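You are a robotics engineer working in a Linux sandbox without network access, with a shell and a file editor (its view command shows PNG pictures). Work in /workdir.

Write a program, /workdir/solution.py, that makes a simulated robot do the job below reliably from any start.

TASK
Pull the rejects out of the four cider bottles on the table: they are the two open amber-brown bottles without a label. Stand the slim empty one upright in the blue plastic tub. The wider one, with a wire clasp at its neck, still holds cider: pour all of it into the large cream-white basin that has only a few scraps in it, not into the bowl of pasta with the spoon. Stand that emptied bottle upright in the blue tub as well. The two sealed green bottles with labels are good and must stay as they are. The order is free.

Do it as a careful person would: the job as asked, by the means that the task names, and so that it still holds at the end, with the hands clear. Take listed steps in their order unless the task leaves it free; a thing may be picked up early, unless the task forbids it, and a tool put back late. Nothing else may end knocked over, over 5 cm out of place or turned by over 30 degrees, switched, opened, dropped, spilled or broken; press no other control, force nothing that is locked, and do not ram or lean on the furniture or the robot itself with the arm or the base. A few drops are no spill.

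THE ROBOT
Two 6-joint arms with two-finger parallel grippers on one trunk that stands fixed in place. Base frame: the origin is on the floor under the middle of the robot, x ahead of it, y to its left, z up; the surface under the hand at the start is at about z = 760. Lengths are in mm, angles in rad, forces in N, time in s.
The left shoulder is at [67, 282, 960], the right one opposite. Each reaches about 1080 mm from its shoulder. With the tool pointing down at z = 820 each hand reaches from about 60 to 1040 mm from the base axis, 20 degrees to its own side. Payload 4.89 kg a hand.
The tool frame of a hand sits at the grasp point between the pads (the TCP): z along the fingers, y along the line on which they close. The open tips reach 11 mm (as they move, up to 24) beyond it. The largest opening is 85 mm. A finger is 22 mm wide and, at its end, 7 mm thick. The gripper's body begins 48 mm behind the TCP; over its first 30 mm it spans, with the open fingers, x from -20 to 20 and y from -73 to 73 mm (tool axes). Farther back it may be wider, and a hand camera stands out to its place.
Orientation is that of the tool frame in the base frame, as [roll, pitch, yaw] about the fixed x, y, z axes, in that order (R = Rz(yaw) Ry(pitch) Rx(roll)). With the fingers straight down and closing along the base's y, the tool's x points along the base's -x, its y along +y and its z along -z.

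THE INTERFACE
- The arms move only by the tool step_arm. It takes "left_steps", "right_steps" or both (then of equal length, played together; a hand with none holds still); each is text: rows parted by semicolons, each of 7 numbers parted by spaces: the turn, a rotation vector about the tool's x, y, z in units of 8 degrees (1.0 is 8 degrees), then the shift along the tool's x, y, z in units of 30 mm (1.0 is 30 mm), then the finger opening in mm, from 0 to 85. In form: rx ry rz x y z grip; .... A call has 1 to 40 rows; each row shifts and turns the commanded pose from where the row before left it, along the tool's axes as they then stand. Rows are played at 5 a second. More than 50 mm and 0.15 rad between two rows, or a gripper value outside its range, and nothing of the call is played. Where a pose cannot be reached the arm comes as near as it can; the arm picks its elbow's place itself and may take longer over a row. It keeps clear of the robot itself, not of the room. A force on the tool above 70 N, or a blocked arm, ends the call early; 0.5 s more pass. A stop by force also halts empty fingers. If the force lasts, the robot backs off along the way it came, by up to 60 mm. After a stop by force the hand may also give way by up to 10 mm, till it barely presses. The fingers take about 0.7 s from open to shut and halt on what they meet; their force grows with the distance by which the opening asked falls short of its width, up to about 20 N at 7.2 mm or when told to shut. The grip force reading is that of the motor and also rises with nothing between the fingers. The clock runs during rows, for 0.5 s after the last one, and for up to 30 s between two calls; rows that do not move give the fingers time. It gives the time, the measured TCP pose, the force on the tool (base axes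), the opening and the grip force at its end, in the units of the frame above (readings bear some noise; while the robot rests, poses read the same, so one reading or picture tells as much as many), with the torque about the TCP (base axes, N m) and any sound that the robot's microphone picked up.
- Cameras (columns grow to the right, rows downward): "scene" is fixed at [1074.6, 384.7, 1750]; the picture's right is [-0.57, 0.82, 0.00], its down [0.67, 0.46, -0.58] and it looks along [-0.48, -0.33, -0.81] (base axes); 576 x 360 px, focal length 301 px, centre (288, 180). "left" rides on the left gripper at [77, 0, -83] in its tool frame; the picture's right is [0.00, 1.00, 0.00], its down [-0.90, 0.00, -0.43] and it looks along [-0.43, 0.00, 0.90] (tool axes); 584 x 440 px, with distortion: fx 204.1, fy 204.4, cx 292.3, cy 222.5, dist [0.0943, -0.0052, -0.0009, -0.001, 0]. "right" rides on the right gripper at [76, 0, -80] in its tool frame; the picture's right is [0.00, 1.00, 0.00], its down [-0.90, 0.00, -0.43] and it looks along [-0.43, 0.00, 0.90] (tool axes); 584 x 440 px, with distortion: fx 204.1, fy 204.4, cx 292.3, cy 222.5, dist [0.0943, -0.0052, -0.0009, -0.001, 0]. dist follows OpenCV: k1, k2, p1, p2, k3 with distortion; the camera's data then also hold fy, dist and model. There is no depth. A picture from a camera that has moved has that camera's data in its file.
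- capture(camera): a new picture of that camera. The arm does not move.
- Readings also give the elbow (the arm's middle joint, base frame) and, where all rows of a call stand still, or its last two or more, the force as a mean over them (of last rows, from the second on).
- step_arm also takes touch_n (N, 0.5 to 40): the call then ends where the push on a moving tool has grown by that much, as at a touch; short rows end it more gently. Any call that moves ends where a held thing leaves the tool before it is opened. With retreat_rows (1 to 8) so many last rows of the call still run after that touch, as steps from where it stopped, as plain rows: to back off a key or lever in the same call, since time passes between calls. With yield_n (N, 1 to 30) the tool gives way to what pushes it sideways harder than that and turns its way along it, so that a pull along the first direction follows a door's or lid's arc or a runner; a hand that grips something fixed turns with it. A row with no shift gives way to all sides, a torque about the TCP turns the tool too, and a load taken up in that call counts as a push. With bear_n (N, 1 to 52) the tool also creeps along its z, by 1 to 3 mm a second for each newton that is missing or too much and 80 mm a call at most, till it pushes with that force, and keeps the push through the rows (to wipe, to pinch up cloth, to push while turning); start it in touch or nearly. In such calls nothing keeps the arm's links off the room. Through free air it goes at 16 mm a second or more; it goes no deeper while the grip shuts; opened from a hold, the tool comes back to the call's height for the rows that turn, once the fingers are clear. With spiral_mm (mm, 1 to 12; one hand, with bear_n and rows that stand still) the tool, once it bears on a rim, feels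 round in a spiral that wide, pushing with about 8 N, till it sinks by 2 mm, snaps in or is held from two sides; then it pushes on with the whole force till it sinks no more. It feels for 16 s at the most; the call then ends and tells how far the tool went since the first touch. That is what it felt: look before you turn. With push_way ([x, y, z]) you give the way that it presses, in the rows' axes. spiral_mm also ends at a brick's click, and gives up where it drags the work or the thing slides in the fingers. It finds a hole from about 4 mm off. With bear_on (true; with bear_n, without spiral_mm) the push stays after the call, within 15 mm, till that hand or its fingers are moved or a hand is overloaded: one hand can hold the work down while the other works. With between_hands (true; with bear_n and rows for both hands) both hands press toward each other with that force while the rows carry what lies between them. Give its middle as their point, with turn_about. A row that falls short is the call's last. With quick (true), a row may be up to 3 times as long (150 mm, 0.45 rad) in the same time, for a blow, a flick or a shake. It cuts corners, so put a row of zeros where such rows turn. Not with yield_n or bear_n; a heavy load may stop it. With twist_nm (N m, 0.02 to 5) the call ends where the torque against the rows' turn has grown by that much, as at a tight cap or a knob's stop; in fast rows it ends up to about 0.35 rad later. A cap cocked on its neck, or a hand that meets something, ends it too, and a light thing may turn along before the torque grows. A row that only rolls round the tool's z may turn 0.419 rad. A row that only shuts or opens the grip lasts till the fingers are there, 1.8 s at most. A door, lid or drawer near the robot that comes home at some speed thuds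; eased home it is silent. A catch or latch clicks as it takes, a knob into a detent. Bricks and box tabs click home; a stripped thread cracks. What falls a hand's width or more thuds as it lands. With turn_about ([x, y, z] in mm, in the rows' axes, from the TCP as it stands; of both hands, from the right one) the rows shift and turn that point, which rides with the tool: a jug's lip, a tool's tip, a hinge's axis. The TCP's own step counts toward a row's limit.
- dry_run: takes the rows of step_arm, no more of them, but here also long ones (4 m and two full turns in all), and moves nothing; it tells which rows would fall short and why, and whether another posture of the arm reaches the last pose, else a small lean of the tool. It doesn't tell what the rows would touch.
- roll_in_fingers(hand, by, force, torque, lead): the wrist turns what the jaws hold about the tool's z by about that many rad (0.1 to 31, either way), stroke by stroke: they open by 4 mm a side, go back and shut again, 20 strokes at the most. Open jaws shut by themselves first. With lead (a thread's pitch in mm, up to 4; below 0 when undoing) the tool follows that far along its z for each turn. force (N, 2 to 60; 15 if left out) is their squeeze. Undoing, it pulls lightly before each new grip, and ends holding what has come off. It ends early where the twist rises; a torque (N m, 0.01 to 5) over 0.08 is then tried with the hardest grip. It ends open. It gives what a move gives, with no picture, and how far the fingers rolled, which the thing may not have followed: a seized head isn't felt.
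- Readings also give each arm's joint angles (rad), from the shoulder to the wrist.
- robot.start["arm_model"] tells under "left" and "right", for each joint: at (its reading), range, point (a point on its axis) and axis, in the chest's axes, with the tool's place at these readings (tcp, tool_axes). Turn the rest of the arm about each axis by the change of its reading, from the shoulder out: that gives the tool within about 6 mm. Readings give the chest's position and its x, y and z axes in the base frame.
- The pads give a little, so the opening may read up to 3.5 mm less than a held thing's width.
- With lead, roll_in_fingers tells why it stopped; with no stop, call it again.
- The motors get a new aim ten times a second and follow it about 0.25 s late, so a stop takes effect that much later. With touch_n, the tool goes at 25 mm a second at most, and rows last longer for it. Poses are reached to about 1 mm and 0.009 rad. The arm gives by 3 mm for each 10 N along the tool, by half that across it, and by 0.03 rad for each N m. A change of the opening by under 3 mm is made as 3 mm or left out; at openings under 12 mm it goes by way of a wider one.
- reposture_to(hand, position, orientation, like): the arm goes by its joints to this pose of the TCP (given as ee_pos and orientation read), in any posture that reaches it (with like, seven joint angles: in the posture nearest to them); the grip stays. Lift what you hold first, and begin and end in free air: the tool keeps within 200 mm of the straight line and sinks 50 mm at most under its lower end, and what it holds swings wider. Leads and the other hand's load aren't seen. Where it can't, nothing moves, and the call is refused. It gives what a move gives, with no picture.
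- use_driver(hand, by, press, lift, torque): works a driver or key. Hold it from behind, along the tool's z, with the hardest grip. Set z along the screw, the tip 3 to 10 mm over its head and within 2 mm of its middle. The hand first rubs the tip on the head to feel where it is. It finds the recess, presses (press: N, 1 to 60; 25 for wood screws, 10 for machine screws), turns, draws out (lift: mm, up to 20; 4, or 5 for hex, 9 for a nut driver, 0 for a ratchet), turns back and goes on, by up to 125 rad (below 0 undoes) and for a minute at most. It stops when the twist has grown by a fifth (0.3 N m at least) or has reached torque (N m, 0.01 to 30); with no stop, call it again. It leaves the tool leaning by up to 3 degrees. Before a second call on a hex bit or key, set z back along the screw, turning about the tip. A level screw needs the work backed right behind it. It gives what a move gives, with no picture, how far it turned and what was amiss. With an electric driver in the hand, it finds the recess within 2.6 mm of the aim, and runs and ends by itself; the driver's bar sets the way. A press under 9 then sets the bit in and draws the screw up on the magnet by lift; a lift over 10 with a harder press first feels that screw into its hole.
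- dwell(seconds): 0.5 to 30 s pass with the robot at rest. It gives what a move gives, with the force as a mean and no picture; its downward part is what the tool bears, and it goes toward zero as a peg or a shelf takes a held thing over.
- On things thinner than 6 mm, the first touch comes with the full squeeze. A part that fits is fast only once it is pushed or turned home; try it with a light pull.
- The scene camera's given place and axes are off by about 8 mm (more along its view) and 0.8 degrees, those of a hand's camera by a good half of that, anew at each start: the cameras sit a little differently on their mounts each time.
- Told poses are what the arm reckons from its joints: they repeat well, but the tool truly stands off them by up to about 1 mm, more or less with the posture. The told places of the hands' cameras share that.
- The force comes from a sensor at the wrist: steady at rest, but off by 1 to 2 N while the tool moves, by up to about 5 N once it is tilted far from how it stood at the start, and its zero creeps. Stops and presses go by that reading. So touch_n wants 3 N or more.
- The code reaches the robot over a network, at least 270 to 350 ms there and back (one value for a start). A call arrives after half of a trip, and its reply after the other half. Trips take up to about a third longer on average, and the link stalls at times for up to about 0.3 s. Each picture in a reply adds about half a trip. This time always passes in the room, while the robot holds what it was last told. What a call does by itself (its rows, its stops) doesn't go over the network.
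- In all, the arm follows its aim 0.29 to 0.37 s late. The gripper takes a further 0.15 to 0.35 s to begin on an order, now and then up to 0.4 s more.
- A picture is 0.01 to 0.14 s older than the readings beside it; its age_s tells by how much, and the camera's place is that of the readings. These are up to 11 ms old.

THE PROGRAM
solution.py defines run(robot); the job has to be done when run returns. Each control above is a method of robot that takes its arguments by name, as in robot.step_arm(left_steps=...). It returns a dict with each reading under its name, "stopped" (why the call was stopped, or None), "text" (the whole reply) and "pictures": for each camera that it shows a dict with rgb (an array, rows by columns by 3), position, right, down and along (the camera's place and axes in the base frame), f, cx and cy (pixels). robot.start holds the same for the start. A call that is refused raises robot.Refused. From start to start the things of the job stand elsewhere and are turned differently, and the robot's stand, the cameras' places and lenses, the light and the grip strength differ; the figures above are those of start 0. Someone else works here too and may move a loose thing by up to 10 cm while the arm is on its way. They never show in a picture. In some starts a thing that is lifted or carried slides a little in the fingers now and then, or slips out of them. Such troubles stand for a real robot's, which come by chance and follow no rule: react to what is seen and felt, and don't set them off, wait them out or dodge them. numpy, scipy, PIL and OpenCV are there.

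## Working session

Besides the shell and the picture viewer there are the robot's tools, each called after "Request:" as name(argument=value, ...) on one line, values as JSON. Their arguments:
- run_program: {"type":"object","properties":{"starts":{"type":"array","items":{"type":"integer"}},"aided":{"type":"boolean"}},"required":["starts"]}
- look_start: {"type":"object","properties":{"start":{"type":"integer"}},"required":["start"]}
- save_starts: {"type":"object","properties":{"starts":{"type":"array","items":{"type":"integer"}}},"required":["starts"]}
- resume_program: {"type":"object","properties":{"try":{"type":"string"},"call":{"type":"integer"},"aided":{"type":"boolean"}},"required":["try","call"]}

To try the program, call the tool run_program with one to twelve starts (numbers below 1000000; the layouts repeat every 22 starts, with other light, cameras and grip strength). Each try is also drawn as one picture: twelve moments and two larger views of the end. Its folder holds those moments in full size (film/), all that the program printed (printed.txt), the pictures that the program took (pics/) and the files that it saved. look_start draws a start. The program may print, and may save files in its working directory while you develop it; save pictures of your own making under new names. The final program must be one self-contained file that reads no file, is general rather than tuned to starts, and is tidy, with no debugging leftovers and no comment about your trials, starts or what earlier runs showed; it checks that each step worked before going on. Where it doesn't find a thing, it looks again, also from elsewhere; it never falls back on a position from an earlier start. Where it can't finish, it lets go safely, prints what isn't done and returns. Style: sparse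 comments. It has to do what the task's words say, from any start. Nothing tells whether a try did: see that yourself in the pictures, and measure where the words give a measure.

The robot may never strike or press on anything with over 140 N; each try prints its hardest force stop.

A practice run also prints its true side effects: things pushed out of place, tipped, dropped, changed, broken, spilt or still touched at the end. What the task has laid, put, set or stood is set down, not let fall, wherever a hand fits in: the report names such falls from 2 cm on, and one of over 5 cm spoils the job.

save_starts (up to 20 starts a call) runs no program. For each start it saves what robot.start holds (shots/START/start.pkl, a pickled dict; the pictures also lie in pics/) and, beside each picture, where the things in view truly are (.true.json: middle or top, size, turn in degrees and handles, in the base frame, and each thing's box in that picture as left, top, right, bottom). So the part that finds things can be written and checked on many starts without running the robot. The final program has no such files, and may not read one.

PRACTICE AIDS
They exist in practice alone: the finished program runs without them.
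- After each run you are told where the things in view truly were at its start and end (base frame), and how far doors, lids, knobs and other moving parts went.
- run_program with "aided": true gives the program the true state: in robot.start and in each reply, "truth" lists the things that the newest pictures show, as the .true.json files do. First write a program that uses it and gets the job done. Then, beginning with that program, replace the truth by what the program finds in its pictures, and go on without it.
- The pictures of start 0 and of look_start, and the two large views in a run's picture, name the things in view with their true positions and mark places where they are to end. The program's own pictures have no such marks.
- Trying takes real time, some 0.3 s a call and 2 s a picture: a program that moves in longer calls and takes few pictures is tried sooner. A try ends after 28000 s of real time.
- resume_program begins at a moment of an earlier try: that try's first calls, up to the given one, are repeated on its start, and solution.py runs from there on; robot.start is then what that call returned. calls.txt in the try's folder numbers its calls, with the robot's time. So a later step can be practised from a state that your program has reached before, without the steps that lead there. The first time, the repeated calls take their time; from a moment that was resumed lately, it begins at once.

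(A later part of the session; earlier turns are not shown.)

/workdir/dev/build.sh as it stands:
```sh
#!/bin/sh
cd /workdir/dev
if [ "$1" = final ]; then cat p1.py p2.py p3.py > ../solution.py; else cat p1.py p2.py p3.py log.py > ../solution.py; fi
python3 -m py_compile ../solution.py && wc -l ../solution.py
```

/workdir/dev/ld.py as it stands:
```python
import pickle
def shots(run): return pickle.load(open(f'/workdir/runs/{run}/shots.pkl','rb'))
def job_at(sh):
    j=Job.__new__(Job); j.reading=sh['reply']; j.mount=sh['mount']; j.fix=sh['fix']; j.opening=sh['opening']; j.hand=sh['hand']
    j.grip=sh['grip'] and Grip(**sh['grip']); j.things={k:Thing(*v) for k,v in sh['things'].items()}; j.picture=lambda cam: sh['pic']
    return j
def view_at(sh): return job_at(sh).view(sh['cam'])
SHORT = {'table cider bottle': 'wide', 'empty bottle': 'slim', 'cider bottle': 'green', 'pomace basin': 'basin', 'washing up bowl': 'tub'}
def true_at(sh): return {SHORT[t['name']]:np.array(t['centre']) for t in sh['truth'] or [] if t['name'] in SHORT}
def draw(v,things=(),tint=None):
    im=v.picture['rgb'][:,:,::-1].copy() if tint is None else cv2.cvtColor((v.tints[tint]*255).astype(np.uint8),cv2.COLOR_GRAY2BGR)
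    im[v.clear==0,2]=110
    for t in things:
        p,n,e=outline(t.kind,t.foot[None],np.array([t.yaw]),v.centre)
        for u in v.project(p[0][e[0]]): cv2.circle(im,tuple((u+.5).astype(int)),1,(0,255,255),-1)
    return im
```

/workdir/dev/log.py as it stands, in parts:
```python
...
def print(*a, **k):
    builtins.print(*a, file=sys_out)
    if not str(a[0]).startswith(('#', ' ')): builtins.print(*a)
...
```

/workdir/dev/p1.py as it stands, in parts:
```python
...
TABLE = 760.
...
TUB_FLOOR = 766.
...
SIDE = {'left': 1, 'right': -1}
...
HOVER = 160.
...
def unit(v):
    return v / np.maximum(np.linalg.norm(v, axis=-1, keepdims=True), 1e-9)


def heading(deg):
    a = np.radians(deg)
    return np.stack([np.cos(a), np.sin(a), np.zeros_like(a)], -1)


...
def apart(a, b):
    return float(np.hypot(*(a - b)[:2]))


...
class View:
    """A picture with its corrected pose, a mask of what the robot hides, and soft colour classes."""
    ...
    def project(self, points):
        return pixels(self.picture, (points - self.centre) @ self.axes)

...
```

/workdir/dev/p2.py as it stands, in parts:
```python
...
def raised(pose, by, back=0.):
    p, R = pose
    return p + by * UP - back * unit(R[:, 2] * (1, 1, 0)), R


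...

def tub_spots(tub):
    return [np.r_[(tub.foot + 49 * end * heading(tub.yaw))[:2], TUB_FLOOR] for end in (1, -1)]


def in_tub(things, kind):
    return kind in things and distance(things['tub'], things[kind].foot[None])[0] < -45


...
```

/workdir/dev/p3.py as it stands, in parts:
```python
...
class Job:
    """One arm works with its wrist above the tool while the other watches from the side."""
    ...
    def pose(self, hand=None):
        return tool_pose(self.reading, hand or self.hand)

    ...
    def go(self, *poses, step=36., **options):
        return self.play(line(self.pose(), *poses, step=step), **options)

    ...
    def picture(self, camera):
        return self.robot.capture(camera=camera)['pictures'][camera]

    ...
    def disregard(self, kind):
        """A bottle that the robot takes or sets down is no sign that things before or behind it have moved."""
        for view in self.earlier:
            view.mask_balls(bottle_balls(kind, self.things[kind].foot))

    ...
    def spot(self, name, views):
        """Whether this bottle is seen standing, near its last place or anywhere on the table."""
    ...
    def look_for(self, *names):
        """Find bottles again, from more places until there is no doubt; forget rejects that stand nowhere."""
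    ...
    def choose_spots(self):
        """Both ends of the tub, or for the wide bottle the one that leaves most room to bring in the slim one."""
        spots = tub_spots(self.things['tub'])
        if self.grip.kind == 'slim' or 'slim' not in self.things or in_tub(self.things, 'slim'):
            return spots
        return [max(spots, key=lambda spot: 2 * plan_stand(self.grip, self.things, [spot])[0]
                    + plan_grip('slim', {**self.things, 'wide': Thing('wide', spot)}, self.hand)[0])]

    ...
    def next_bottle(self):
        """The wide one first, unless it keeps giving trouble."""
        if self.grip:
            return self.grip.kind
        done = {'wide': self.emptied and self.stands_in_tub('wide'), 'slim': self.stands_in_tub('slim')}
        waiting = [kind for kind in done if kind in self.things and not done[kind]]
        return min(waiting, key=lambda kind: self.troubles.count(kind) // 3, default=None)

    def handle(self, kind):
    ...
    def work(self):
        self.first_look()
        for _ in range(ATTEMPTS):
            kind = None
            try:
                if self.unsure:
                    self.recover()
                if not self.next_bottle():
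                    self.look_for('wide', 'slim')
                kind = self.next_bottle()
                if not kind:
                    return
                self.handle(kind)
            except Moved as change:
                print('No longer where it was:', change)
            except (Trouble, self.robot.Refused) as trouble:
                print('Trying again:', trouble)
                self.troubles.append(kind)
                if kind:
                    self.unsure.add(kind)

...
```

```bash
cd /workdir; for f in runs/*/log.txt; do n=$(basename $(dirname $f)); w=$(grep -E "travel<stand|set_down<stand" $f | grep -oE "w=7[0-9.]+" | tr '\n' ' '); g=$(grep -oE "kind='wide'.*height=[0-9.]+" $f | sed -E 's/.*pitch=([0-9.]+), height=([0-9.]+)/p\1 h\2/' | tr '\n' ' '); t=$(grep -oE "wide held off.*" $f | grep -v "tilt off 0" | tail -1); echo "$n | $g | $w | $t"; done | awk 'length($0)>26' | tail -130
```

```text
010_start12 | p20.0 h134.0 p20.0 h134.0 p20.0 h134.0 p20.0 h134.0 p20.0 h134.0 p20.0 h134.0 p20.0 h134.0 p20.0 h134.0 p20.0 h134.0 p20.0 h134.0 p20.0 h134.0 p20.0 h134.0 p20.0 h134.0 p20.0 h134.0  |  | 
010_start13 | p0.0 h140.0  | w=79.6  | 
010_start6 | p20.0 h134.0  | w=79.6  | 
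011_start10 | p10.0 h122.0  | w=76.0  | 
011_start12 | p20.0 h134.0 p20.0 h134.0  | w=76.0  | wide held off [-12.   0.   3.] tilt off 4
011_start14 | p15.0 h122.0  | w=76.8  | 
011_start16 | p10.0 h122.0  | w=75.8  | wide held off [-30.   0.   0.] tilt off 6
011_start19 | p20.0 h134.0  | w=75.9  | wide held off [-21.   0.   6.] tilt off 2
011_start9 | p20.0 h134.0  | w=79.7  | 
012_start0 | p20.0 h134.0  | w=79.6  | 
012_start16 | p10.0 h122.0  | w=75.8  | wide held off [-18.   0.   0.] tilt off 8
012_start2 | p20.0 h134.0  | w=75.9  | wide held off [-9.  0.  0.] tilt off 2
012_start3 | p20.0 h134.0  | w=79.6  | 
012_start4 | p20.0 h140.0  | w=78.7  | 
012_start5 | p20.0 h134.0  | w=76.1  | wide held off [-9.  0. -3.] tilt off 2
013_start11 | p20.0 h128.0  | w=78.8  | 
013_start15 | p20.0 h128.0  | w=76.0  | wide held off [-6.  0.  0.] tilt off 2
013_start17 | p20.0 h122.0  | w=79.6  | 
013_start18 | p20.0 h128.0  | w=79.9  | 
013_start20 | p20.0 h128.0  |  | 
013_start21 | p20.0 h128.0  | w=76.5  | 
013_start24 | p20.0 h128.0  | w=79.5  | 
013_start7 | p20.0 h128.0  | w=78.7  | 
013_start8 | p5.0 h122.0  | w=79.2  | 
014_start12 | p20.0 h128.0  | w=79.6  | 
014_start20 | p20.0 h128.0  | w=78.8  | 
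014_start8 | p5.0 h122.0  | w=79.2  | 
015_start1 | p20.0 h128.0  | w=79.6  | 
015_start12 | p20.0 h128.0  | w=79.2  | 
015_start14 | p15.0 h122.0  | w=76.3  | 
015_start20 | p20.0 h128.0  | w=79.2  | 
015_start4 | p20.0 h128.0  | w=76.1  | 
015_start9 | p20.0 h122.0 p15.0 h122.0  | w=79.7 w=77.4  | 
019_start0 | p20.0 h128.0  |  | 
019_start1 | p20.0 h128.0  |  | 
019_start10 | p15.0 h122.0  |  | 
019_start13 | p0.0 h134.0  |  | 
019_start15 | p20.0 h128.0  |  | 
019_start17 | p20.0 h122.0  |  | 
019_start18 | p20.0 h128.0  |  | 
019_start21 | p20.0 h122.0  |  | 
019_start3 | p20.0 h128.0  |  | 
019_start6 | p20.0 h128.0  |  | 
019_start7 | p20.0 h128.0  |  | wide held off [-12.   0.   6.] tilt off 2
019_start9 | p20.0 h122.0  |  | 
020_start0 | p20.0 h128.0  | w=79.6 w=79.6  | 
020_start16 | p10.0 h122.0  | w=75.8 w=75.8  | wide held off [-15.   0.   0.] tilt off 4
020_start20 | p20.0 h128.0  | w=79.6 w=79.6  | 
020_start21 | p20.0 h122.0  | w=76.2 w=76.2  | 
020_start4 | p20.0 h134.0  | w=76.1 w=76.1  | wide held off [-15.   0.   6.] tilt off 2
020_start44 | p20.0 h128.0  | w=78.8 w=78.8  | 
021_start13 | p5.0 h122.0 p0.0 h134.0  | w=79.6  | 
021_start16 | p10.0 h122.0 p10.0 h122.0 p10.0 h122.0  | w=75.8  | wide held off [-9.  0.  0.] tilt off 2
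021_start21 | p20.0 h122.0 p20.0 h122.0  | w=76.2  | 
021_start4 | p20.0 h128.0 p20.0 h134.0  | w=76.1  | wide held off [-3.  0. -3.] tilt off 4
021_start6 | p20.0 h128.0 p20.0 h128.0  | w=79.2  | 
021_start8 | p5.0 h122.0 p5.0 h122.0  | w=79.2  | 
022_start13 | p0.0 h134.0  | w=79.6 w=79.6  | 
022_start16 | p10.0 h122.0  |  | wide held off [-822. -129.  120.] tilt off 116
022_start21 | p20.0 h122.0  | w=76.2 w=76.2  | wide held off [-12.   0.   3.] tilt off 2
022_start4 | p20.0 h128.0  | w=76.1 w=76.1  | wide held off [-18.   0.   6.] tilt off 4
022_start6 | p20.0 h128.0  | w=78.9 w=78.9  | 
022_start8 | p5.0 h122.0  | w=79.2 w=79.2  | 
025_start13 | p0.0 h134.0 p0.0 h134.0  | w=79.6 w=79.6  | 
025_start16 | p15.0 h122.0 p15.0 h122.0  | w=75.8 w=75.8  | wide held off [-9.  0.  3.] tilt off 2
025_start21 | p20.0 h128.0  | w=79.2 w=79.2  | 
025_start4 | p20.0 h128.0  | w=76.1 w=76.1  | wide held off [-18.   0.   6.] tilt off 4
025_start6 | p20.0 h128.0  | w=79.2 w=79.2  | 
025_start8 | p5.0 h122.0 p5.0 h122.0  | w=79.2 w=79.2  | 
027_start58 | p15.0 h122.0 p15.0 h122.0  |  | 
028_start0 | p20.0 h128.0 p20.0 h128.0 p20.0 h128.0 p20.0 h128.0 p20.0 h128.0 p20.0 h128.0  |  | 
028_start16 | p15.0 h122.0 p15.0 h122.0  |  | wide held off [-36.   0.   6.] tilt off 2
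028_start58 | p15.0 h122.0 p15.0 h122.0 p15.0 h122.0 p15.0 h122.0 p15.0 h122.0 p15.0 h122.0  |  | 
029_start13 | p5.0 h122.0 p0.0 h134.0  | w=79.6 w=79.6  | 
029_start16 | p10.0 h122.0 p10.0 h122.0  | w=75.8 w=75.8  | 
029_start4 | p20.0 h128.0 p20.0 h128.0 p20.0 h128.0  | w=76.1 w=76.1  | 
029_start44 | p20.0 h128.0  | w=79.2 w=78.8  | 
029_start58 | p15.0 h122.0 p10.0 h122.0 p15.0 h122.0 p10.0 h122.0  | w=76.0 w=76.0  | wide held off [-6.  0. -3.] tilt off 2
029_start8 | p5.0 h122.0 p5.0 h122.0  | w=79.2 w=79.2  | 
032_start78 | p20.0 h128.0  | w=77.1 w=77.1  | 
040_start98 | p5.0 h122.0  | w=79.6 w=79.6  | 
043_start121 | p20.0 h128.0 p20.0 h128.0  | w=76.5 w=76.0 w=76.0  | 
```

```bash
cd /workdir; for f in runs/0{13,15,20,21,22,25,29,32,40,43}_*/log.txt; do n=$(basename $(dirname $f)); w=$(grep -E "^#" $f | grep -E "w=(7[0-9]|80)\." | sed -E 's/^#[0-9]+ t=[0-9.]+ [a-z_]+ ([a-z_]{4})[^ ]* .* w=([0-9.]+) ([0-9.]+).*/\1:\2/' | awk -F: '{ if ($2!=p) printf "%s:%s ", $1,$2; p=$2}'); y=$(grep -oE "kind='wide', yaw=[a-z0-9.(]*-?[0-9.]+" $f | grep -oE "\-?[0-9]+\.[0-9]" | tr '\n' ' '); ty=$(grep -m1 "TRUE wide \[" $f | grep -oE "yaw -?[0-9.]+"); echo "$n | gy $y | $ty | $w"; done; cat dev/hold_data.py | head -30
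```

```text
013_start11 | gy -2.4  | yaw -90.0 | set_:79.7 tilt:79.2 trav:78.8 
013_start15 | gy 6.4  | yaw -90.0 | set_:79.2 tilt:78.3 trav:76.0 
013_start17 | gy 33.3  | yaw -90.0 | set_:79.6 
013_start18 | gy 0.0  | yaw -90.0 | set_:79.9 
013_start20 | gy -2.1  | yaw -90.0 | 
013_start21 | gy -5.0  | yaw -90.0 | set_:79.6 pick:79.2 trav:77.2 trav:76.5 
013_start24 | gy 0.8  | yaw -90.0 | set_:79.5 
013_start7 | gy 0.4  | yaw -90.0 | set_:79.4 tilt:79.0 trav:78.7 
013_start8 | gy 2.2  | yaw 136.0 | set_:79.2 
015_start1 | gy 3.3  | yaw -90.0 | set_:79.6 
015_start12 | gy 0.8  | yaw -90.0 | set_:79.6 trav:79.2 
015_start14 | gy -0.8  | yaw 74.0 | set_:76.3 
015_start20 | gy -2.1  | yaw -90.0 | set_:79.6 tilt:79.2 
015_start4 | gy -47.4  | yaw -90.0 | set_:78.0 tilt:77.5 trav:76.1 
015_start9 | gy 33.3 -18.6  | yaw -90.0 | set_:79.7 set_:77.4 
020_start0 | gy 0.5  | yaw -90.0 | set_:79.6 
020_start16 | gy -1.3  | yaw -152.0 | set_:78.1 trav:76.2 trav:75.8 
020_start20 | gy -2.2  | yaw -90.0 | set_:79.6 
020_start21 | gy 24.9  | yaw -90.0 | set_:78.5 tilt:77.2 tilt:76.2 
020_start4 | gy -11.4  | yaw -90.0 | set_:78.5 trav:76.1 
020_start44 | gy 0.6  | yaw -90.0 | set_:79.6 tilt:78.8 
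021_start13 | gy 2.3 2.3  | yaw -162.0 | set_:79.6 
021_start16 | gy -1.3 -1.2 -1.1  | yaw -152.0 | set_:78.1 set_:77.0 set_:75.8 
021_start21 | gy 24.9 24.8  | yaw -90.0 | set_:78.5 set_:78.9 trav:77.5 tilt:76.5 trav:76.2 
021_start4 | gy -47.4 -17.7  | yaw -90.0 | set_:78.0 set_:78.7 tilt:77.5 tilt:76.1 
021_start6 | gy 0.1 0.1  | yaw -90.0 | set_:79.9 trav:79.6 tilt:79.2 
021_start8 | gy 2.1 1.9  | yaw 136.0 | set_:79.2 
022_start13 | gy 2.4  | yaw -162.0 | set_:79.6 
022_start16 | gy -1.3  | yaw -152.0 | set_:77.7 pick:75.8 
022_start21 | gy 24.9  | yaw -90.0 | set_:78.5 trav:77.9 tilt:77.2 tilt:76.2 
022_start4 | gy -47.4  | yaw -90.0 | set_:78.0 tilt:77.3 tilt:76.1 
022_start6 | gy 0.1  | yaw -90.0 | set_:79.6 tilt:79.2 trav:78.9 
022_start8 | gy 2.2  | yaw 136.0 | set_:79.2 
025_start13 | gy 2.4 2.5  | yaw -162.0 | set_:79.6 
025_start16 | gy -1.3 -1.3  | yaw -152.0 | set_:78.1 set_:75.8 
025_start21 | gy -5.1  | yaw -90.0 | set_:79.6 trav:79.2 
025_start4 | gy -47.4  | yaw -90.0 | set_:78.0 trav:76.1 
025_start6 | gy 0.1  | yaw -90.0 | set_:79.9 trav:79.6 trav:79.2 
025_start8 | gy 2.1 1.8  | yaw 136.0 | set_:79.2 
029_start13 | gy 2.5 2.4  | yaw -162.0 | set_:79.6 
029_start16 | gy -1.2 -1.3  | yaw -152.0 | set_:78.1 set_:77.0 tilt:75.8 
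029_start4 | gy -41.4 -41.5 -41.5  | yaw -90.0 | set_:79.7 set_:78.7 pick:78.0 pick:77.5 trav:76.1 
029_start44 | gy 0.6  | yaw -90.0 | set_:79.6 trav:79.2 set_:78.8 
029_start58 | gy -0.7 -0.8 -1.1 -1.0  | yaw 74.0 | set_:77.2 pick:76.5 set_:76.0 
029_start8 | gy 2.2 2.0  | yaw 136.0 | set_:79.2 
032_start78 | gy 1.3  | yaw -90.0 | set_:80.2 trav:79.4 tilt:79.0 trav:77.1 
040_start98 | gy 1.7  | yaw -92.0 | set_:79.6 
043_start121 | gy -2.0 -2.2  | yaw -90.0 | set_:80.0 pick:79.5 trav:79.2 trav:76.5 set_:76.0 
exec(open('p1.py').read()+open('p2.py').read()+open('p3.py').read()+open('ld.py').read())
import glob
D=[]
for r in sorted(glob.glob('/workdir/runs/012*/shots.pkl')+glob.glob('/workdir/runs/019*/shots.pkl')+glob.glob('/workdir/runs/02*/shots.pkl')):
    n=r.split('/')[-2]; S=shots(n)
    for s in S:
        if s['grip'] and s['cam']==s['hand'] and s['truth']:
            g=Grip(**s['grip']); p,R=tool_pose(s['reply'],s['hand']); T=true_at(s); ax=aim(0.,g.pitch).T@UP
            if g.kind not in T: continue
            h=SHAPES[g.kind][-1,0]/2-(R.T@(T[g.kind]-p))@ax
            D.append(dict(run=n,s=s,h=h,kind=g.kind,tilt=[t['tilt'] for t in s['truth'] if SHORT.get(t['name'])==g.kind][0]))
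pickle.dump(D,open('holds.pkl','wb')); print(len(D))
ims=[]
for d in D:
    if d['kind']=='slim' and d['run'][:3]=='019':
        im=cv2.resize(d['s']['pic']['rgb'][170:340,222:362,::-1],None,fx=1.1,fy=1.1).copy(); cv2.putText(im,f"{d['run'][9:]} p{d['s']['grip']['pitch']:.0f} h{d['h']:.0f}",(2,180),0,.5,(0,255,255),2); ims.append(im)
while len(ims)%12: ims.append(ims[0]*0)
cv2.imwrite('/workdir/pics/z.png',np.vstack([np.hstack(ims[i:i+12]) for i in range(0,len(ims),12)]))
```

```bash
cd /workdir/dev; cat ld.py; cat > t19.py <<'E'
exec(open('p1.py').read()+open('p2.py').read()+open('p3.py').read()+open('ld.py').read())
out=[]
for run in ('043_start121','040_start98','032_start78'):
    S=shots(run)
    best=None
    for s in S:
        if s['cam'] in SIDE and 'tub' in s['things'] and s['cam'] in s['fix'] and not s['grip'] and s['things']['wide'][1][2]==TABLE:
            v=View(s['pic'],s['fix'][s['cam']]); k,foot,yaw,_=s['things']['tub']
            uv=v.project(foot[None])[0]
            if 60<uv[0]<524 and 60<uv[1]<380:
                d=np.linalg.norm(v.centre-foot)
                if best is None or d<best[0]: best=(d,v,foot,yaw,uv)
    d,v,foot,yaw,uv=best
    K=5; x0,y0=int(uv[0]-70),int(uv[1]-60); x0=max(x0,0); y0=max(y0,0)
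    im=cv2.resize(v.picture['rgb'][y0:y0+120,x0:x0+140,::-1],None,fx=K,fy=K,interpolation=cv2.INTER_CUBIC)
    im=np.clip(im*1.5,0,255).astype(np.uint8); im=np.ascontiguousarray(im)
    for e in (1,-1):
        c=np.r_[(foot+e*68*heading(yaw))[:2],TUB_FLOOR]
        for p in v.project(c+30*heading(np.arange(0.,360,12))):
            cv2.circle(im,(int((p[0]-x0+.5)*K),int((p[1]-y0+.5)*K)),2,(0,255,255),-1)
    o=np.zeros((600,700,3),np.uint8); o[:im.shape[0],:im.shape[1]]=im; out.append(o)
cv2.imwrite('/workdir/pics/z.png',np.hstack(out))
E
python t19.py
```

```text
import pickle
def shots(run): return pickle.load(open(f'/workdir/runs/{run}/shots.pkl','rb'))
def job_at(sh):
    j=Job.__new__(Job); j.reading=sh['reply']; j.mount=sh['mount']; j.fix=sh['fix']; j.opening=sh['opening']; j.hand=sh['hand']
    j.grip=sh['grip'] and Grip(**sh['grip']); j.things={k:Thing(*v) for k,v in sh['things'].items()}; j.picture=lambda cam: sh['pic']
    return j
def view_at(sh): return job_at(sh).view(sh['cam'])
SHORT = {'table cider bottle': 'wide', 'empty bottle': 'slim', 'cider bottle': 'green', 'pomace basin': 'basin', 'washing up bowl': 'tub'}
def true_at(sh): return {SHORT[t['name']]:np.array(t['centre']) for t in sh['truth'] or [] if t['name'] in SHORT}
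def draw(v,things=(),tint=None):
    im=v.picture['rgb'][:,:,::-1].copy() if tint is None else cv2.cvtColor((v.tints[tint]*255).astype(np.uint8),cv2.COLOR_GRAY2BGR)
    im[v.clear==0,2]=110
    for t in things:
        p,n,e=outline(t.kind,t.foot[None],np.array([t.yaw]),v.centre)
        for u in v.project(p[0][e[0]]): cv2.circle(im,tuple((u+.5).astype(int)),1,(0,255,255),-1)
    return im
```

View /workdir/pics/z.png

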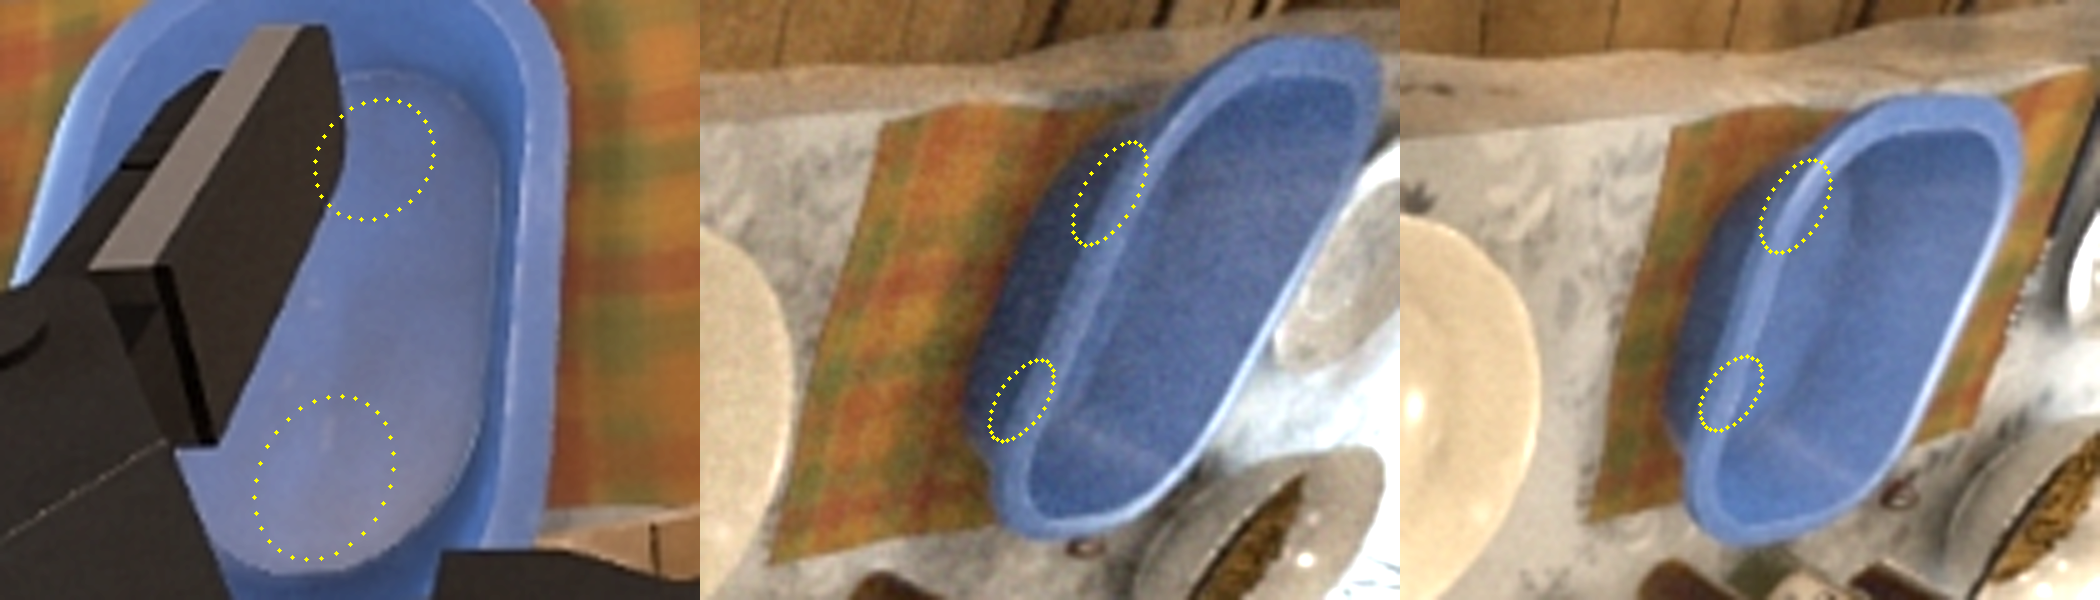

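```bash
cd /workdir/dev; python - <<'E'
import re
p2=open('p2.py').read(); p3=open('p3.py').read(); p1=open('p1.py').read()
old='''def tub_spots(tub):
    return [np.r_[(tub.foot + 49 * end * heading(tub.yaw))[:2], TUB_FLOOR] for end in (1, -1)]
'''
new='''def tub_spots(tub, out=49.):
    return [np.r_[(tub.foot + out * end * heading(tub.yaw))[:2], TUB_FLOOR] for end in (1, -1)]
'''
assert p2.count(old)==1; p2=p2.replace(old,new)
old='''        spots = tub_spots(self.things['tub'])
        if self.grip.kind == 'slim' or 'slim' not in self.things or in_tub(self.things, 'slim'):
'''
new='''        tub, spots = self.things['tub'], tub_spots(self.things['tub'])
        if self.grip.kind == 'slim' and 'wide' in self.things and apart(self.things['wide'].foot, tub.foot) < 38:
            return tub_spots(tub, 64.)
        if self.grip.kind == 'slim' or 'slim' not in self.things or in_tub(self.things, 'slim'):
'''
assert p3.count(old)==1; p3=p3.replace(old,new)
old='''                self.handle(kind)
            except Moved'''
new='''                self.handle(kind)
                # A bottle that hung askew stands off its spot, and the next one has to keep clear of it.
                if self.next_bottle():
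                    self.look_for(kind)
            except Moved'''
assert p3.count(old)==1; p3=p3.replace(old,new)
open('p2.py','w').write(p2); open('p3.py','w').write(p3)
print(repr(p1[-60:]), repr(p2[:60]))
open('p1.py','w').write(p1.rstrip('\n')+'\n')
E
cat > stage_off.py <<'E'

_sd = Job.set_down
def set_down(self, grip, spot):
    if grip.kind == 'wide' and spot[2] == TUB_FLOOR:
        off = spot + 28 * unit((self.things['tub'].foot - spot) * (1, 1, 0))
        self.go(raised(grip.pose(off), HOVER), step=10)
        _sd(self, grip, off)
        self.things['wide'].foot = spot
        self.disregard('wide')
    else:
        _sd(self, grip, spot)
Job.set_down = set_down
E
sh build.sh final; diff ../solution.py final_041.py; cat p1.py p2.py p3.py stage_off.py log.py > ../solution.py; python -m py_compile ../solution.py
```

```text
'** 2 - (v[3] / 8) ** 2, fix, [3, 3, 6, .4])\n    return fix\n\n' '\n\n# --------------------------------------------------------'
1132 ../solution.py
424a425
> 
627,628c628,629
< def tub_spots(tub, out=49.):
<     return [np.r_[(tub.foot + out * end * heading(tub.yaw))[:2], TUB_FLOOR] for end in (1, -1)]
---
> def tub_spots(tub):
>     return [np.r_[(tub.foot + 49 * end * heading(tub.yaw))[:2], TUB_FLOOR] for end in (1, -1)]
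1012,1014c1013
<         tub, spots = self.things['tub'], tub_spots(self.things['tub'])
<         if self.grip.kind == 'slim' and 'wide' in self.things and apart(self.things['wide'].foot, tub.foot) < 38:
<             return tub_spots(tub, 64.)
---
>         spots = tub_spots(self.things['tub'])
1100,1102d1098
<                 # A bottle that hung askew stands off its spot, and the next one has to keep clear of it.
<                 if self.next_bottle():
<                     self.look_for(kind)
```

Request:
run_program(starts=[121,0,8,13,16,17], aided=true)

```text
start 121: the program ran to its end; ended at 246 s after 86 calls; force stops 0; side effects: none; picture: runs/045_start121/film.png
truly, at the start (base frame, mm): empty bottle middle [966.0, 32.0, 879.0], turned -174.0 degrees; washing up bowl middle [645.0, 161.0, 808.0], turned -8.0 degrees; table cider bottle middle [994.0, 288.0, 885.0], turned -90.0 degrees; pomace basin middle [679.0, -288.0, 811.0], turned 99.0 degrees; cider bottle middle [948.0, 144.0, 908.0], turned -23.0 degrees; cider bottle middle [979.0, -108.0, 908.0], turned 25.0 degrees; table fork middle [641.0, 338.0, 768.0], turned -85.0 degrees
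truly, at the end (base frame, mm): empty bottle middle [580.0, 169.0, 886.0], turned 176.0 degrees; washing up bowl middle [651.0, 160.0, 807.0], turned -8.0 degrees; table cider bottle middle [671.0, 156.0, 891.0], turned -124.0 degrees; pomace basin middle [679.0, -288.0, 811.0], turned 99.0 degrees; cider bottle middle [948.0, 144.0, 908.0], turned -23.0 degrees; cider bottle middle [979.0, -108.0, 908.0], turned 25.0 degrees; table cider bottle wire bail middle [672.0, 156.0, 1019.0], turned to 0.0 degrees (shut 0.0, open 105.0)
truly, parts that move: table cider bottle wire bail turns from 0 (shut) to 105 (open) degrees: 0 at the start, 0 to 0 on the way, 0 at the end
Done.
real 991

start 0: the program ran to its end; ended at 936 s after 304 calls; force stops 0; side effects: none; picture: runs/045_start0/film.png
truly, at the start (base frame, mm): empty bottle middle [913.0, 71.0, 879.0], turned 111.0 degrees; washing up bowl middle [619.0, 110.0, 807.0], turned 61.0 degrees; table cider bottle middle [944.0, 338.0, 885.0], turned -90.0 degrees; pomace basin middle [588.0, -270.0, 811.0], turned 177.0 degrees; cider bottle middle [847.0, 201.0, 908.0], turned 77.0 degrees; cider bottle middle [846.0, -48.0, 908.0], turned 114.0 degrees
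truly, at the end (base frame, mm): empty bottle middle [913.0, 71.0, 879.0], turned 111.0 degrees; washing up bowl middle [619.0, 110.0, 807.0], turned 61.0 degrees; table cider bottle middle [946.0, 339.0, 885.0], turned -88.0 degrees; pomace basin middle [588.0, -270.0, 811.0], turned 177.0 degrees; cider bottle middle [847.0, 201.0, 908.0], turned 77.0 degrees; cider bottle middle [846.0, -48.0, 908.0], turned 114.0 degrees
truly, parts that move: table cider bottle wire bail turns from 0 (shut) to 105 (open) degrees: 0 at the start, 0 to 0 on the way, 0 at the end
Trying again: the bottle has not become lighter
Trying again: the bottle has not become lighter
Trying again: the bottle has not become lighter
Trying again: the bottle has not become lighter
Trying again: the bottle has not become lighter
Trying again: the bottle has not become lighter
Trying again: the bottle has not become lighter
Trying again: the bottle has not become lighter
Trying again: the bottle has not become lighter
Trying again: the bottle has not become lighter
Trying again: the bottle has not become lighter
Trying again: the bottle has not become lighter
Trying again: the bottle has not become lighter
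Trying again: the bottle has not become lighter
Trying again: the bottle has not become lighter
Trying again: the bottle has not become lighter
Not done: pour the cider into the basin; stand the wide bottle in the tub; stand the slim bottle in the tub
real 2865

start 8: the program ran to its end; ended at 247 s after 88 calls; force stops 0; side effects: none; picture: runs/045_start8/film.png
truly, at the start (base frame, mm): empty bottle middle [900.0, 19.0, 879.0], turned 60.0 degrees; washing up bowl middle [654.0, -27.0, 808.0], turned -95.0 degrees; table cider bottle middle [1090.0, 460.0, 885.0], turned 136.0 degrees; pomace basin middle [620.0, -344.0, 811.0], turned -176.0 degrees; cider bottle middle [862.0, 177.0, 908.0], turned -23.0 degrees; cider bottle middle [860.0, -100.0, 908.0], turned 30.0 degrees
truly, at the end (base frame, mm): empty bottle middle [655.0, -97.0, 887.0], turned 72.0 degrees; washing up bowl middle [654.0, -28.0, 808.0], turned -95.0 degrees; table cider bottle middle [657.0, -5.0, 891.0], turned 100.0 degrees; pomace basin middle [620.0, -344.0, 811.0], turned -176.0 degrees; cider bottle middle [862.0, 177.0, 908.0], turned -23.0 degrees; cider bottle middle [860.0, -100.0, 908.0], turned 30.0 degrees; table cider bottle wire bail middle [657.0, -4.0, 1019.0], turned to 0.0 degrees (shut 0.0, open 105.0)
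truly, parts that move: table cider bottle wire bail turns from 0 (shut) to 105 (open) degrees: 0 at the start, 0 to 0 on the way, 0 at the end
Done.
real 959

start 13: the program ran to its end; ended at 243 s after 85 calls; force stops 0; side effects: none; picture: runs/045_start13/film.png
truly, at the start (base frame, mm): empty bottle middle [879.0, -1.0, 879.0], turned -174.0 degrees; washing up bowl middle [648.0, 79.0, 807.0], turned -78.0 degrees; table cider bottle middle [1106.0, 463.0, 885.0], turned -162.0 degrees; pomace basin middle [659.0, -246.0, 811.0], turned 5.0 degrees; cider bottle middle [928.0, 108.0, 908.0], turned -10.0 degrees; cider bottle middle [900.0, -120.0, 908.0], turned -171.0 degrees; table fork middle [641.0, 338.0, 768.0], turned -85.0 degrees; check place mat middle [686.0, 133.0, 761.0], its own corners [[539.0, 363.0, 762.0], [541.0, -79.0, 762.0], [827.0, -89.0, 763.0], [825.0, 353.0, 762.0]], 100% lying open
truly, at the end (base frame, mm): empty bottle middle [634.0, 144.0, 885.0], turned -177.0 degrees; washing up bowl middle [649.0, 76.0, 807.0], turned -78.0 degrees; table cider bottle middle [648.0, 56.0, 891.0], turned 162.0 degrees; pomace basin middle [659.0, -246.0, 811.0], turned 5.0 degrees; cider bottle middle [928.0, 108.0, 908.0], turned -10.0 degrees; cider bottle middle [900.0, -120.0, 908.0], turned -171.0 degrees; table cider bottle wire bail middle [649.0, 56.0, 1019.0], turned to 0.0 degrees (shut 0.0, open 105.0)
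truly, parts that move: table cider bottle wire bail turns from 0 (shut) to 105 (open) degrees: 0 at the start, 0 to 0.1 on the way, 0 at the end
Done.
real 871

start 16: the program ran to its end; ended at 251 s after 85 calls; force stops 0; side effects: none; picture: runs/045_start16/film.png
truly, at the start (base frame, mm): empty bottle middle [915.0, -51.0, 879.0], turned 164.0 degrees; washing up bowl middle [620.0, 10.0, 807.0], turned 168.0 degrees; table cider bottle middle [1077.0, 398.0, 885.0], turned -152.0 degrees; pomace basin middle [637.0, -447.0, 811.0], turned -176.0 degrees; cider bottle middle [867.0, 132.0, 908.0], turned 91.0 degrees; cider bottle middle [920.0, -200.0, 908.0], turned -90.0 degrees; table fork middle [591.0, 288.0, 768.0], turned -85.0 degrees; check place mat middle [636.0, 84.0, 762.0], its own corners [[489.0, 312.0, 762.0], [493.0, -130.0, 762.0], [778.0, -135.0, 763.0], [775.0, 301.0, 762.0]], 100% lying open
truly, at the end (base frame, mm): empty bottle middle [557.0, 25.0, 885.0], turned 164.0 degrees; washing up bowl middle [626.0, 8.0, 807.0], turned 168.0 degrees; table cider bottle middle [647.0, 4.0, 891.0], turned -179.0 degrees; pomace basin middle [637.0, -447.0, 811.0], turned -176.0 degrees; cider bottle middle [867.0, 132.0, 908.0], turned 91.0 degrees; cider bottle middle [920.0, -200.0, 908.0], turned -90.0 degrees; table cider bottle wire bail middle [647.0, 4.0, 1019.0], turned to 0.0 degrees (shut 0.0, open 105.0); check place mat middle [636.0, 84.0, 762.0], its own corners [[489.0, 312.0, 762.0], [493.0, -130.0, 762.0], [778.0, -135.0, 763.0], [775.0, 301.0, 762.0]], 100% lying open
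truly, parts that move: table cider bottle wire bail turns from 0 (shut) to 105 (open) degrees: 0 at the start, 0 to 0.1 on the way, 0 at the end
Done.
real 918

start 17: the program ran to its end; ended at 242 s after 85 calls; force stops 0; side effects: none; picture: runs/045_start17/film.png
truly, at the start (base frame, mm): empty bottle middle [886.0, -13.0, 879.0], turned 146.0 degrees; washing up bowl middle [652.0, 96.0, 807.0], turned 6.0 degrees; table cider bottle middle [944.0, 288.0, 885.0], turned -90.0 degrees; pomace basin middle [633.0, -332.0, 811.0], turned 23.0 degrees; cider bottle middle [899.0, 110.0, 908.0], turned 46.0 degrees; cider bottle middle [860.0, -119.0, 908.0], turned 1.0 degrees; table fork middle [591.0, 338.0, 768.0], turned -85.0 degrees
truly, at the end (base frame, mm): empty bottle middle [587.0, 88.0, 885.0], turned 132.0 degrees; washing up bowl middle [657.0, 96.0, 807.0], turned 6.0 degrees; table cider bottle middle [678.0, 97.0, 891.0], turned -113.0 degrees; pomace basin middle [633.0, -332.0, 811.0], turned 23.0 degrees; cider bottle middle [899.0, 110.0, 908.0], turned 46.0 degrees; cider bottle middle [860.0, -119.0, 908.0], turned 1.0 degrees; table cider bottle wire bail middle [678.0, 97.0, 1019.0], turned to 0.0 degrees (shut 0.0, open 105.0)
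truly, parts that move: table cider bottle wire bail turns from 0 (shut) to 105 (open) degrees: 0 at the start, 0 to 0 on the way, 0 at the end
Done.
real 938
```

```bash
cd /workdir; cp dev/final_041.py solution.py; grep -v "shot" runs/045_start0/log.txt | cut -c1-220 | sed -n 1,75p
```

```text
#1 t=2.6 step_ first_look<g r p=[680.2, -220.2, 1259.8] F=[1.0, -0.6, -0.1] T=[0.1, -0.01, 0.09] w=85.1 0.1  
      TRUE slim [913.0, 71.0, 879.0] yaw 111.0 tilt 0
      TRUE tub [619.0, 110.0, 807.0] yaw 61.0 tilt 0
      TRUE wide [944.0, 338.0, 885.0] yaw -90.0 tilt 0
      TRUE basin [588.0, -270.0, 811.0] yaw 177.0 tilt 0
#3 t=7.0 step_ first_look<g r p=[518.3, -639.1, 1280.9] F=[1.6, 2.6, 0.6] T=[-0.36, 0.25, 0.03] w=85.1 0.1  
#5 t=12.3 repos reposture<work_with r p=[519.3, -639.2, 1279.8] F=[0.9, 2.3, 0.6] T=[-0.34, 0.14, -0.01] w=85.1 0.0  
#7 t=15.8 step_ first_look<g l p=[610.2, -0.1, 1198.4] F=[1.3, 0.1, 1.2] T=[0.06, 0.26, 0.01] w=85.1 0.1  
   things basin(587,-269 0.61) pasta(871,502 0.57) tub(618,110,61d 0.87) spoon(844,496,282d 0.59) green 1(848,200 0.48) green 2(846,-49 0.41) slim(913,68 0.63) wide(945,336 0.49)
#10 t=41.9 step_ travel<pick l p=[800.3, 334.5, 1097.2] F=[1.7, -0.8, 1.9] T=[0.13, 0.28, 0.17] w=85.1 0.2  
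   fits ba 0.59 pa 0.41 tu 0.72 sp 0.47 gr 0.25 gr 0.31 sl 0.32 wi 0.28 | same ba 0.98 pa 1.00 tu 0.98 gr 0.98 gr 1.00 sl 1.00 wi 0.99
#14 t=45.7 step_ close_in<g l p=[855.0, 335.5, 988.1] F=[2.0, -0.5, 2.2] T=[0.11, 0.35, 0.12] w=85.1 0.0  
   fits ba 0.66 pa 0.36 tu 0.73 sp 0.40 gr 0.30 gr 0.31 sl 0.31 wi 0.33 | same ba 0.99 pa 1.00 tu 1.00 gr 0.99 gr 1.00 sl 1.00 wi 1.00
   there [944.7 336.9 760. ] core 0.97 edges 0.55
#18 t=49.2 step_ close_in<g l p=[940.0, 336.9, 967.9] F=[1.9, -0.5, 1.8] T=[0.08, 0.26, 0.1] w=85.1 0.0  
   fits ba 0.66 pa 0.31 tu 0.74 sp 0.27 gr 0.33 gr 0.32 sl 0.27 wi 0.19 | same ba 1.00 pa 0.99 tu 0.99 gr 1.00 gr 1.00 sl 1.00 wi 1.00
   there [944.  336.7 760. ] core 0.98 edges 0.55
#22 t=52.1 step_ close_in<g l p=[939.1, 336.6, 973.7] F=[2.6, -0.5, 1.3] T=[0.12, 0.27, 0.13] w=85.1 0.1  
#23 t=57.4 step_ close_in<g l p=[939.7, 336.5, 887.8] F=[2.1, -0.5, 2.2] T=[0.11, 0.35, 0.13] w=85.1 0.0  
   grip Grip(hand='left', kind='wide', yaw=np.float64(0.6064440122852011), pitch=20.0, height=128.0) [944.  336.7 760. ]
#24 t=59.4 step_ set_fingers<pick l p=[939.8, 336.5, 887.9] F=[2.2, -0.3, 2.2] T=[0.17, 0.36, 0.01] w=79.9 19.6  
#25 t=62.6 step_ pick<handle l p=[939.9, 336.5, 987.4] F=[2.3, -0.2, -5.6] T=[0.09, 0.24, 0.06] w=79.9 20.2  
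      TRUE wide held off [3. 0. 3.] tilt off 0
   slide wide -1.0
#27 t=75.1 step_ travel<pour l p=[496.3, -49.4, 1240.9] F=[2.7, 0.3, -6.3] T=[0.12, 0.19, -0.24] w=79.9 19.6  
      TRUE wide held off [0. 0. 3.] tilt off 0
#28 t=78.9 step_ travel<pour l p=[472.9, -268.3, 1064.1] F=[2.7, -0.4, -6.0] T=[0.19, 0.2, -0.24] w=79.9 19.7  
   fits ba 0.60 pa 0.34 tu 0.73 sp 0.48 gr 0.19 gr 0.32 sl 0.26 wi 0.00 | same ba 0.97 pa 0.99 tu 0.99 gr 0.99 gr 1.00 sl 1.00
#31 t=81.4 dwell weigh<pour l p=[472.9, -268.4, 1064.0] F=[2.7, -0.2, -5.9] T=[0.19, 0.2, -0.25] w=79.9 19.7  
#32 t=85.4 step_ tilt<pour l p=[474.3, -355.6, 1022.4] F=[2.7, 0.6, -7.0] T=[0.19, -0.09, -0.36] w=79.9 19.7  
      TRUE wide held off [3. 0. 3.] tilt off 0
      TRUE wide held off [ 3. -3.  3.] tilt off 0
   fits ba 0.62 pa 0.34 tu 0.70 sp 0.47 gr 0.20 gr 0.30 sl 0.27 wi -0.00 | same ba 0.99 pa 1.00 tu 1.00 gr 1.00 gr 1.00 sl 1.00
#35 t=95.6 step_ tilt<pour l p=[446.2, -377.0, 959.5] F=[4.1, 0.0, -7.7] T=[0.14, -0.23, -0.57] w=79.9 20.3  
      TRUE wide held off [3. 0. 3.] tilt off 0
#36 t=104.6 step_ tilt<pour l p=[480.8, -349.8, 1012.3] F=[4.8, 0.2, -5.5] T=[0.18, -0.31, -0.62] w=79.9 19.9  
#37 t=107.4 dwell weigh<pour l p=[480.9, -349.8, 1012.4] F=[4.8, 0.4, -5.5] T=[0.17, -0.31, -0.64] w=79.9 20.1  
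#38 t=109.8 dwell weigh<pour l p=[480.9, -349.8, 1012.4] F=[4.6, 0.6, -5.6] T=[0.18, -0.32, -0.62] w=79.9 20.1  
#39 t=112.2 dwell weigh<pour l p=[480.9, -349.8, 1012.4] F=[4.6, 0.4, -5.5] T=[0.18, -0.31, -0.61] w=79.9 19.8  
#40 t=120.4 step_ tilt<pour l p=[472.6, -267.9, 1063.2] F=[2.9, -0.4, -5.8] T=[0.05, 0.08, -0.26] w=79.9 19.4  
#41 t=121.9 dwell weigh<pour l p=[472.5, -268.2, 1063.2] F=[2.5, -0.5, -5.8] T=[0.06, 0.07, -0.2] w=79.9 20.2  
   poured 0.1 (np.float64(-52.59270788087857), 1, 0)
Trying again: the bottle has not become lighter
#42 t=123.3 step_ set_fingers<recover l p=[472.5, -268.2, 1063.2] F=[2.7, -0.6, -5.7] T=[0.07, 0.07, -0.22] w=79.9 20.2  
#43 t=125.2 step_ recover l p=[472.8, -268.0, 1109.9] F=[2.6, 0.1, -5.6] T=[0.03, 0.08, -0.29] w=79.9 19.8  
#44 t=129.4 step_ travel<pour l p=[473.3, -268.4, 1063.1] F=[2.2, 0.0, -5.0] T=[0.1, 0.11, -0.2] w=79.9 19.5  
      TRUE wide held off [0. 0. 3.] tilt off 0
   fits ba 0.49 pa 0.34 tu 0.73 sp 0.48 gr 0.19 gr 0.31 sl 0.27 wi 0.00 | same ba 0.88 pa 1.00 tu 1.00 gr 1.00 gr 1.00 sl 1.00
#47 t=132.0 dwell weigh<pour l p=[473.2, -268.4, 1063.1] F=[2.5, -0.1, -5.2] T=[0.09, 0.11, -0.23] w=79.9 18.9  
#48 t=136.0 step_ tilt<pour l p=[474.8, -355.4, 1022.2] F=[2.9, 0.5, -5.6] T=[0.1, -0.02, -0.39] w=79.9 19.9  
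      TRUE wide held off [3. 0. 3.] tilt off 0
   fits ba 0.49 pa 0.34 tu 0.71 sp 0.46 gr 0.20 gr 0.31 sl 0.26 wi 0.00 | same ba 0.99 pa 1.00 tu 1.00 gr 1.00 gr 1.00 sl 1.00
#51 t=146.1 step_ tilt<pour l p=[445.8, -376.6, 960.5] F=[4.2, 0.2, -6.3] T=[0.08, -0.21, -0.59] w=79.9 20.1  
#52 t=155.1 step_ tilt<pour l p=[481.1, -349.6, 1011.2] F=[4.9, 0.0, -5.8] T=[0.13, -0.36, -0.59] w=79.9 19.8  
#53 t=157.9 dwell weigh<pour l p=[481.0, -349.6, 1011.4] F=[4.7, 0.0, -5.6] T=[0.16, -0.33, -0.57] w=79.9 20.0  
#54 t=160.3 dwell weigh<pour l p=[481.0, -349.6, 1011.4] F=[4.9, -0.2, -5.9] T=[0.13, -0.35, -0.59] w=79.9 19.7  
#55 t=162.7 dwell weigh<pour l p=[481.0, -349.6, 1011.4] F=[4.6, -0.3, -5.9] T=[0.12, -0.34, -0.55] w=79.9 19.8  
#56 t=170.8 step_ tilt<pour l p=[473.3, -267.9, 1064.0] F=[2.6, -0.4, -5.6] T=[0.06, 0.06, -0.23] w=79.9 20.1  
#57 t=172.3 dwell weigh<pour l p=[473.2, -268.1, 1063.8] F=[2.3, -0.4, -5.5] T=[0.07, 0.06, -0.22] w=79.9 20.1  
   poured -0.2 (np.float64(-52.59270788087857), 1, 0)
Trying again: the bottle has not become lighter
#58 t=173.7 step_ set_fingers<recover l p=[473.2, -268.1, 1063.9] F=[2.6, -0.5, -5.4] T=[0.09, 0.09, -0.23] w=79.9 19.7  
#59 t=175.7 step_ recover l p=[472.8, -268.3, 1108.9] F=[3.0, -0.1, -5.9] T=[0.02, 0.08, -0.3] w=79.9 19.5  
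#60 t=179.3 step_ travel<pour l p=[472.9, -267.8, 1063.8] F=[3.0, -0.1, -5.3] T=[0.07, 0.14, -0.27] w=79.9 19.6  
   fits ba 0.50 pa 0.33 tu 0.73 sp 0.48 gr 0.19 gr 0.31 sl 0.27 wi 0.00 | same ba 0.99 pa 1.00 tu 1.00 gr 1.00 gr 1.00 sl 1.00
#63 t=181.8 dwell weigh<pour l p=[472.9, -267.8, 1063.8] F=[2.7, -0.3, -5.2] T=[0.1, 0.13, -0.23] w=79.9 19.7  
#64 t=186.0 step_ tilt<pour l p=[475.3, -355.1, 1022.3] F=[3.1, 0.2, -6.0] T=[0.07, -0.04, -0.4] w=79.9 20.0  
   fits ba 0.51 pa 0.34 tu 0.70 sp 0.47 gr 0.20 gr 0.31 sl 0.27 wi -0.00 | same ba 0.99 pa 1.00 tu 1.00 gr 1.00 gr 1.00 sl 1.00
#67 t=196.0 step_ tilt<pour l p=[446.2, -376.3, 959.7] F=[3.7, 0.2, -6.1] T=[0.09, -0.19, -0.51] w=79.9 19.6  
#68 t=205.1 step_ tilt<pour l p=[481.1, -349.9, 1011.6] F=[4.5, 0.1, -5.4] T=[0.19, -0.31, -0.56] w=79.9 20.0  
#69 t=208.0 dwell weigh<pour l p=[481.1, -349.9, 1011.6] F=[4.7, -0.2, -5.6] T=[0.15, -0.33, -0.57] w=79.9 19.4  
#70 t=210.4 dwell weigh<pour l p=[481.1, -349.9, 1011.6] F=[4.6, -0.2, -5.7] T=[0.12, -0.33, -0.55] w=79.9 19.6  
#71 t=212.8 dwell weigh<pour l p=[481.1, -349.9, 1011.6] F=[4.6, 0.0, -5.5] T=[0.16, -0.32, -0.57] w=79.9 19.7  
#72 t=215.1 dwell weigh<pour l p=[481.1, -349.9, 1011.6] F=[4.2, -0.1, -5.7] T=[0.14, -0.31, -0.51] w=79.9 19.7  
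#73 t=223.2 step_ tilt<pour l p=[473.2, -268.6, 1063.9] F=[2.4, -0.6, -6.1] T=[0.01, 0.01, -0.19] w=79.9 20.2  
```

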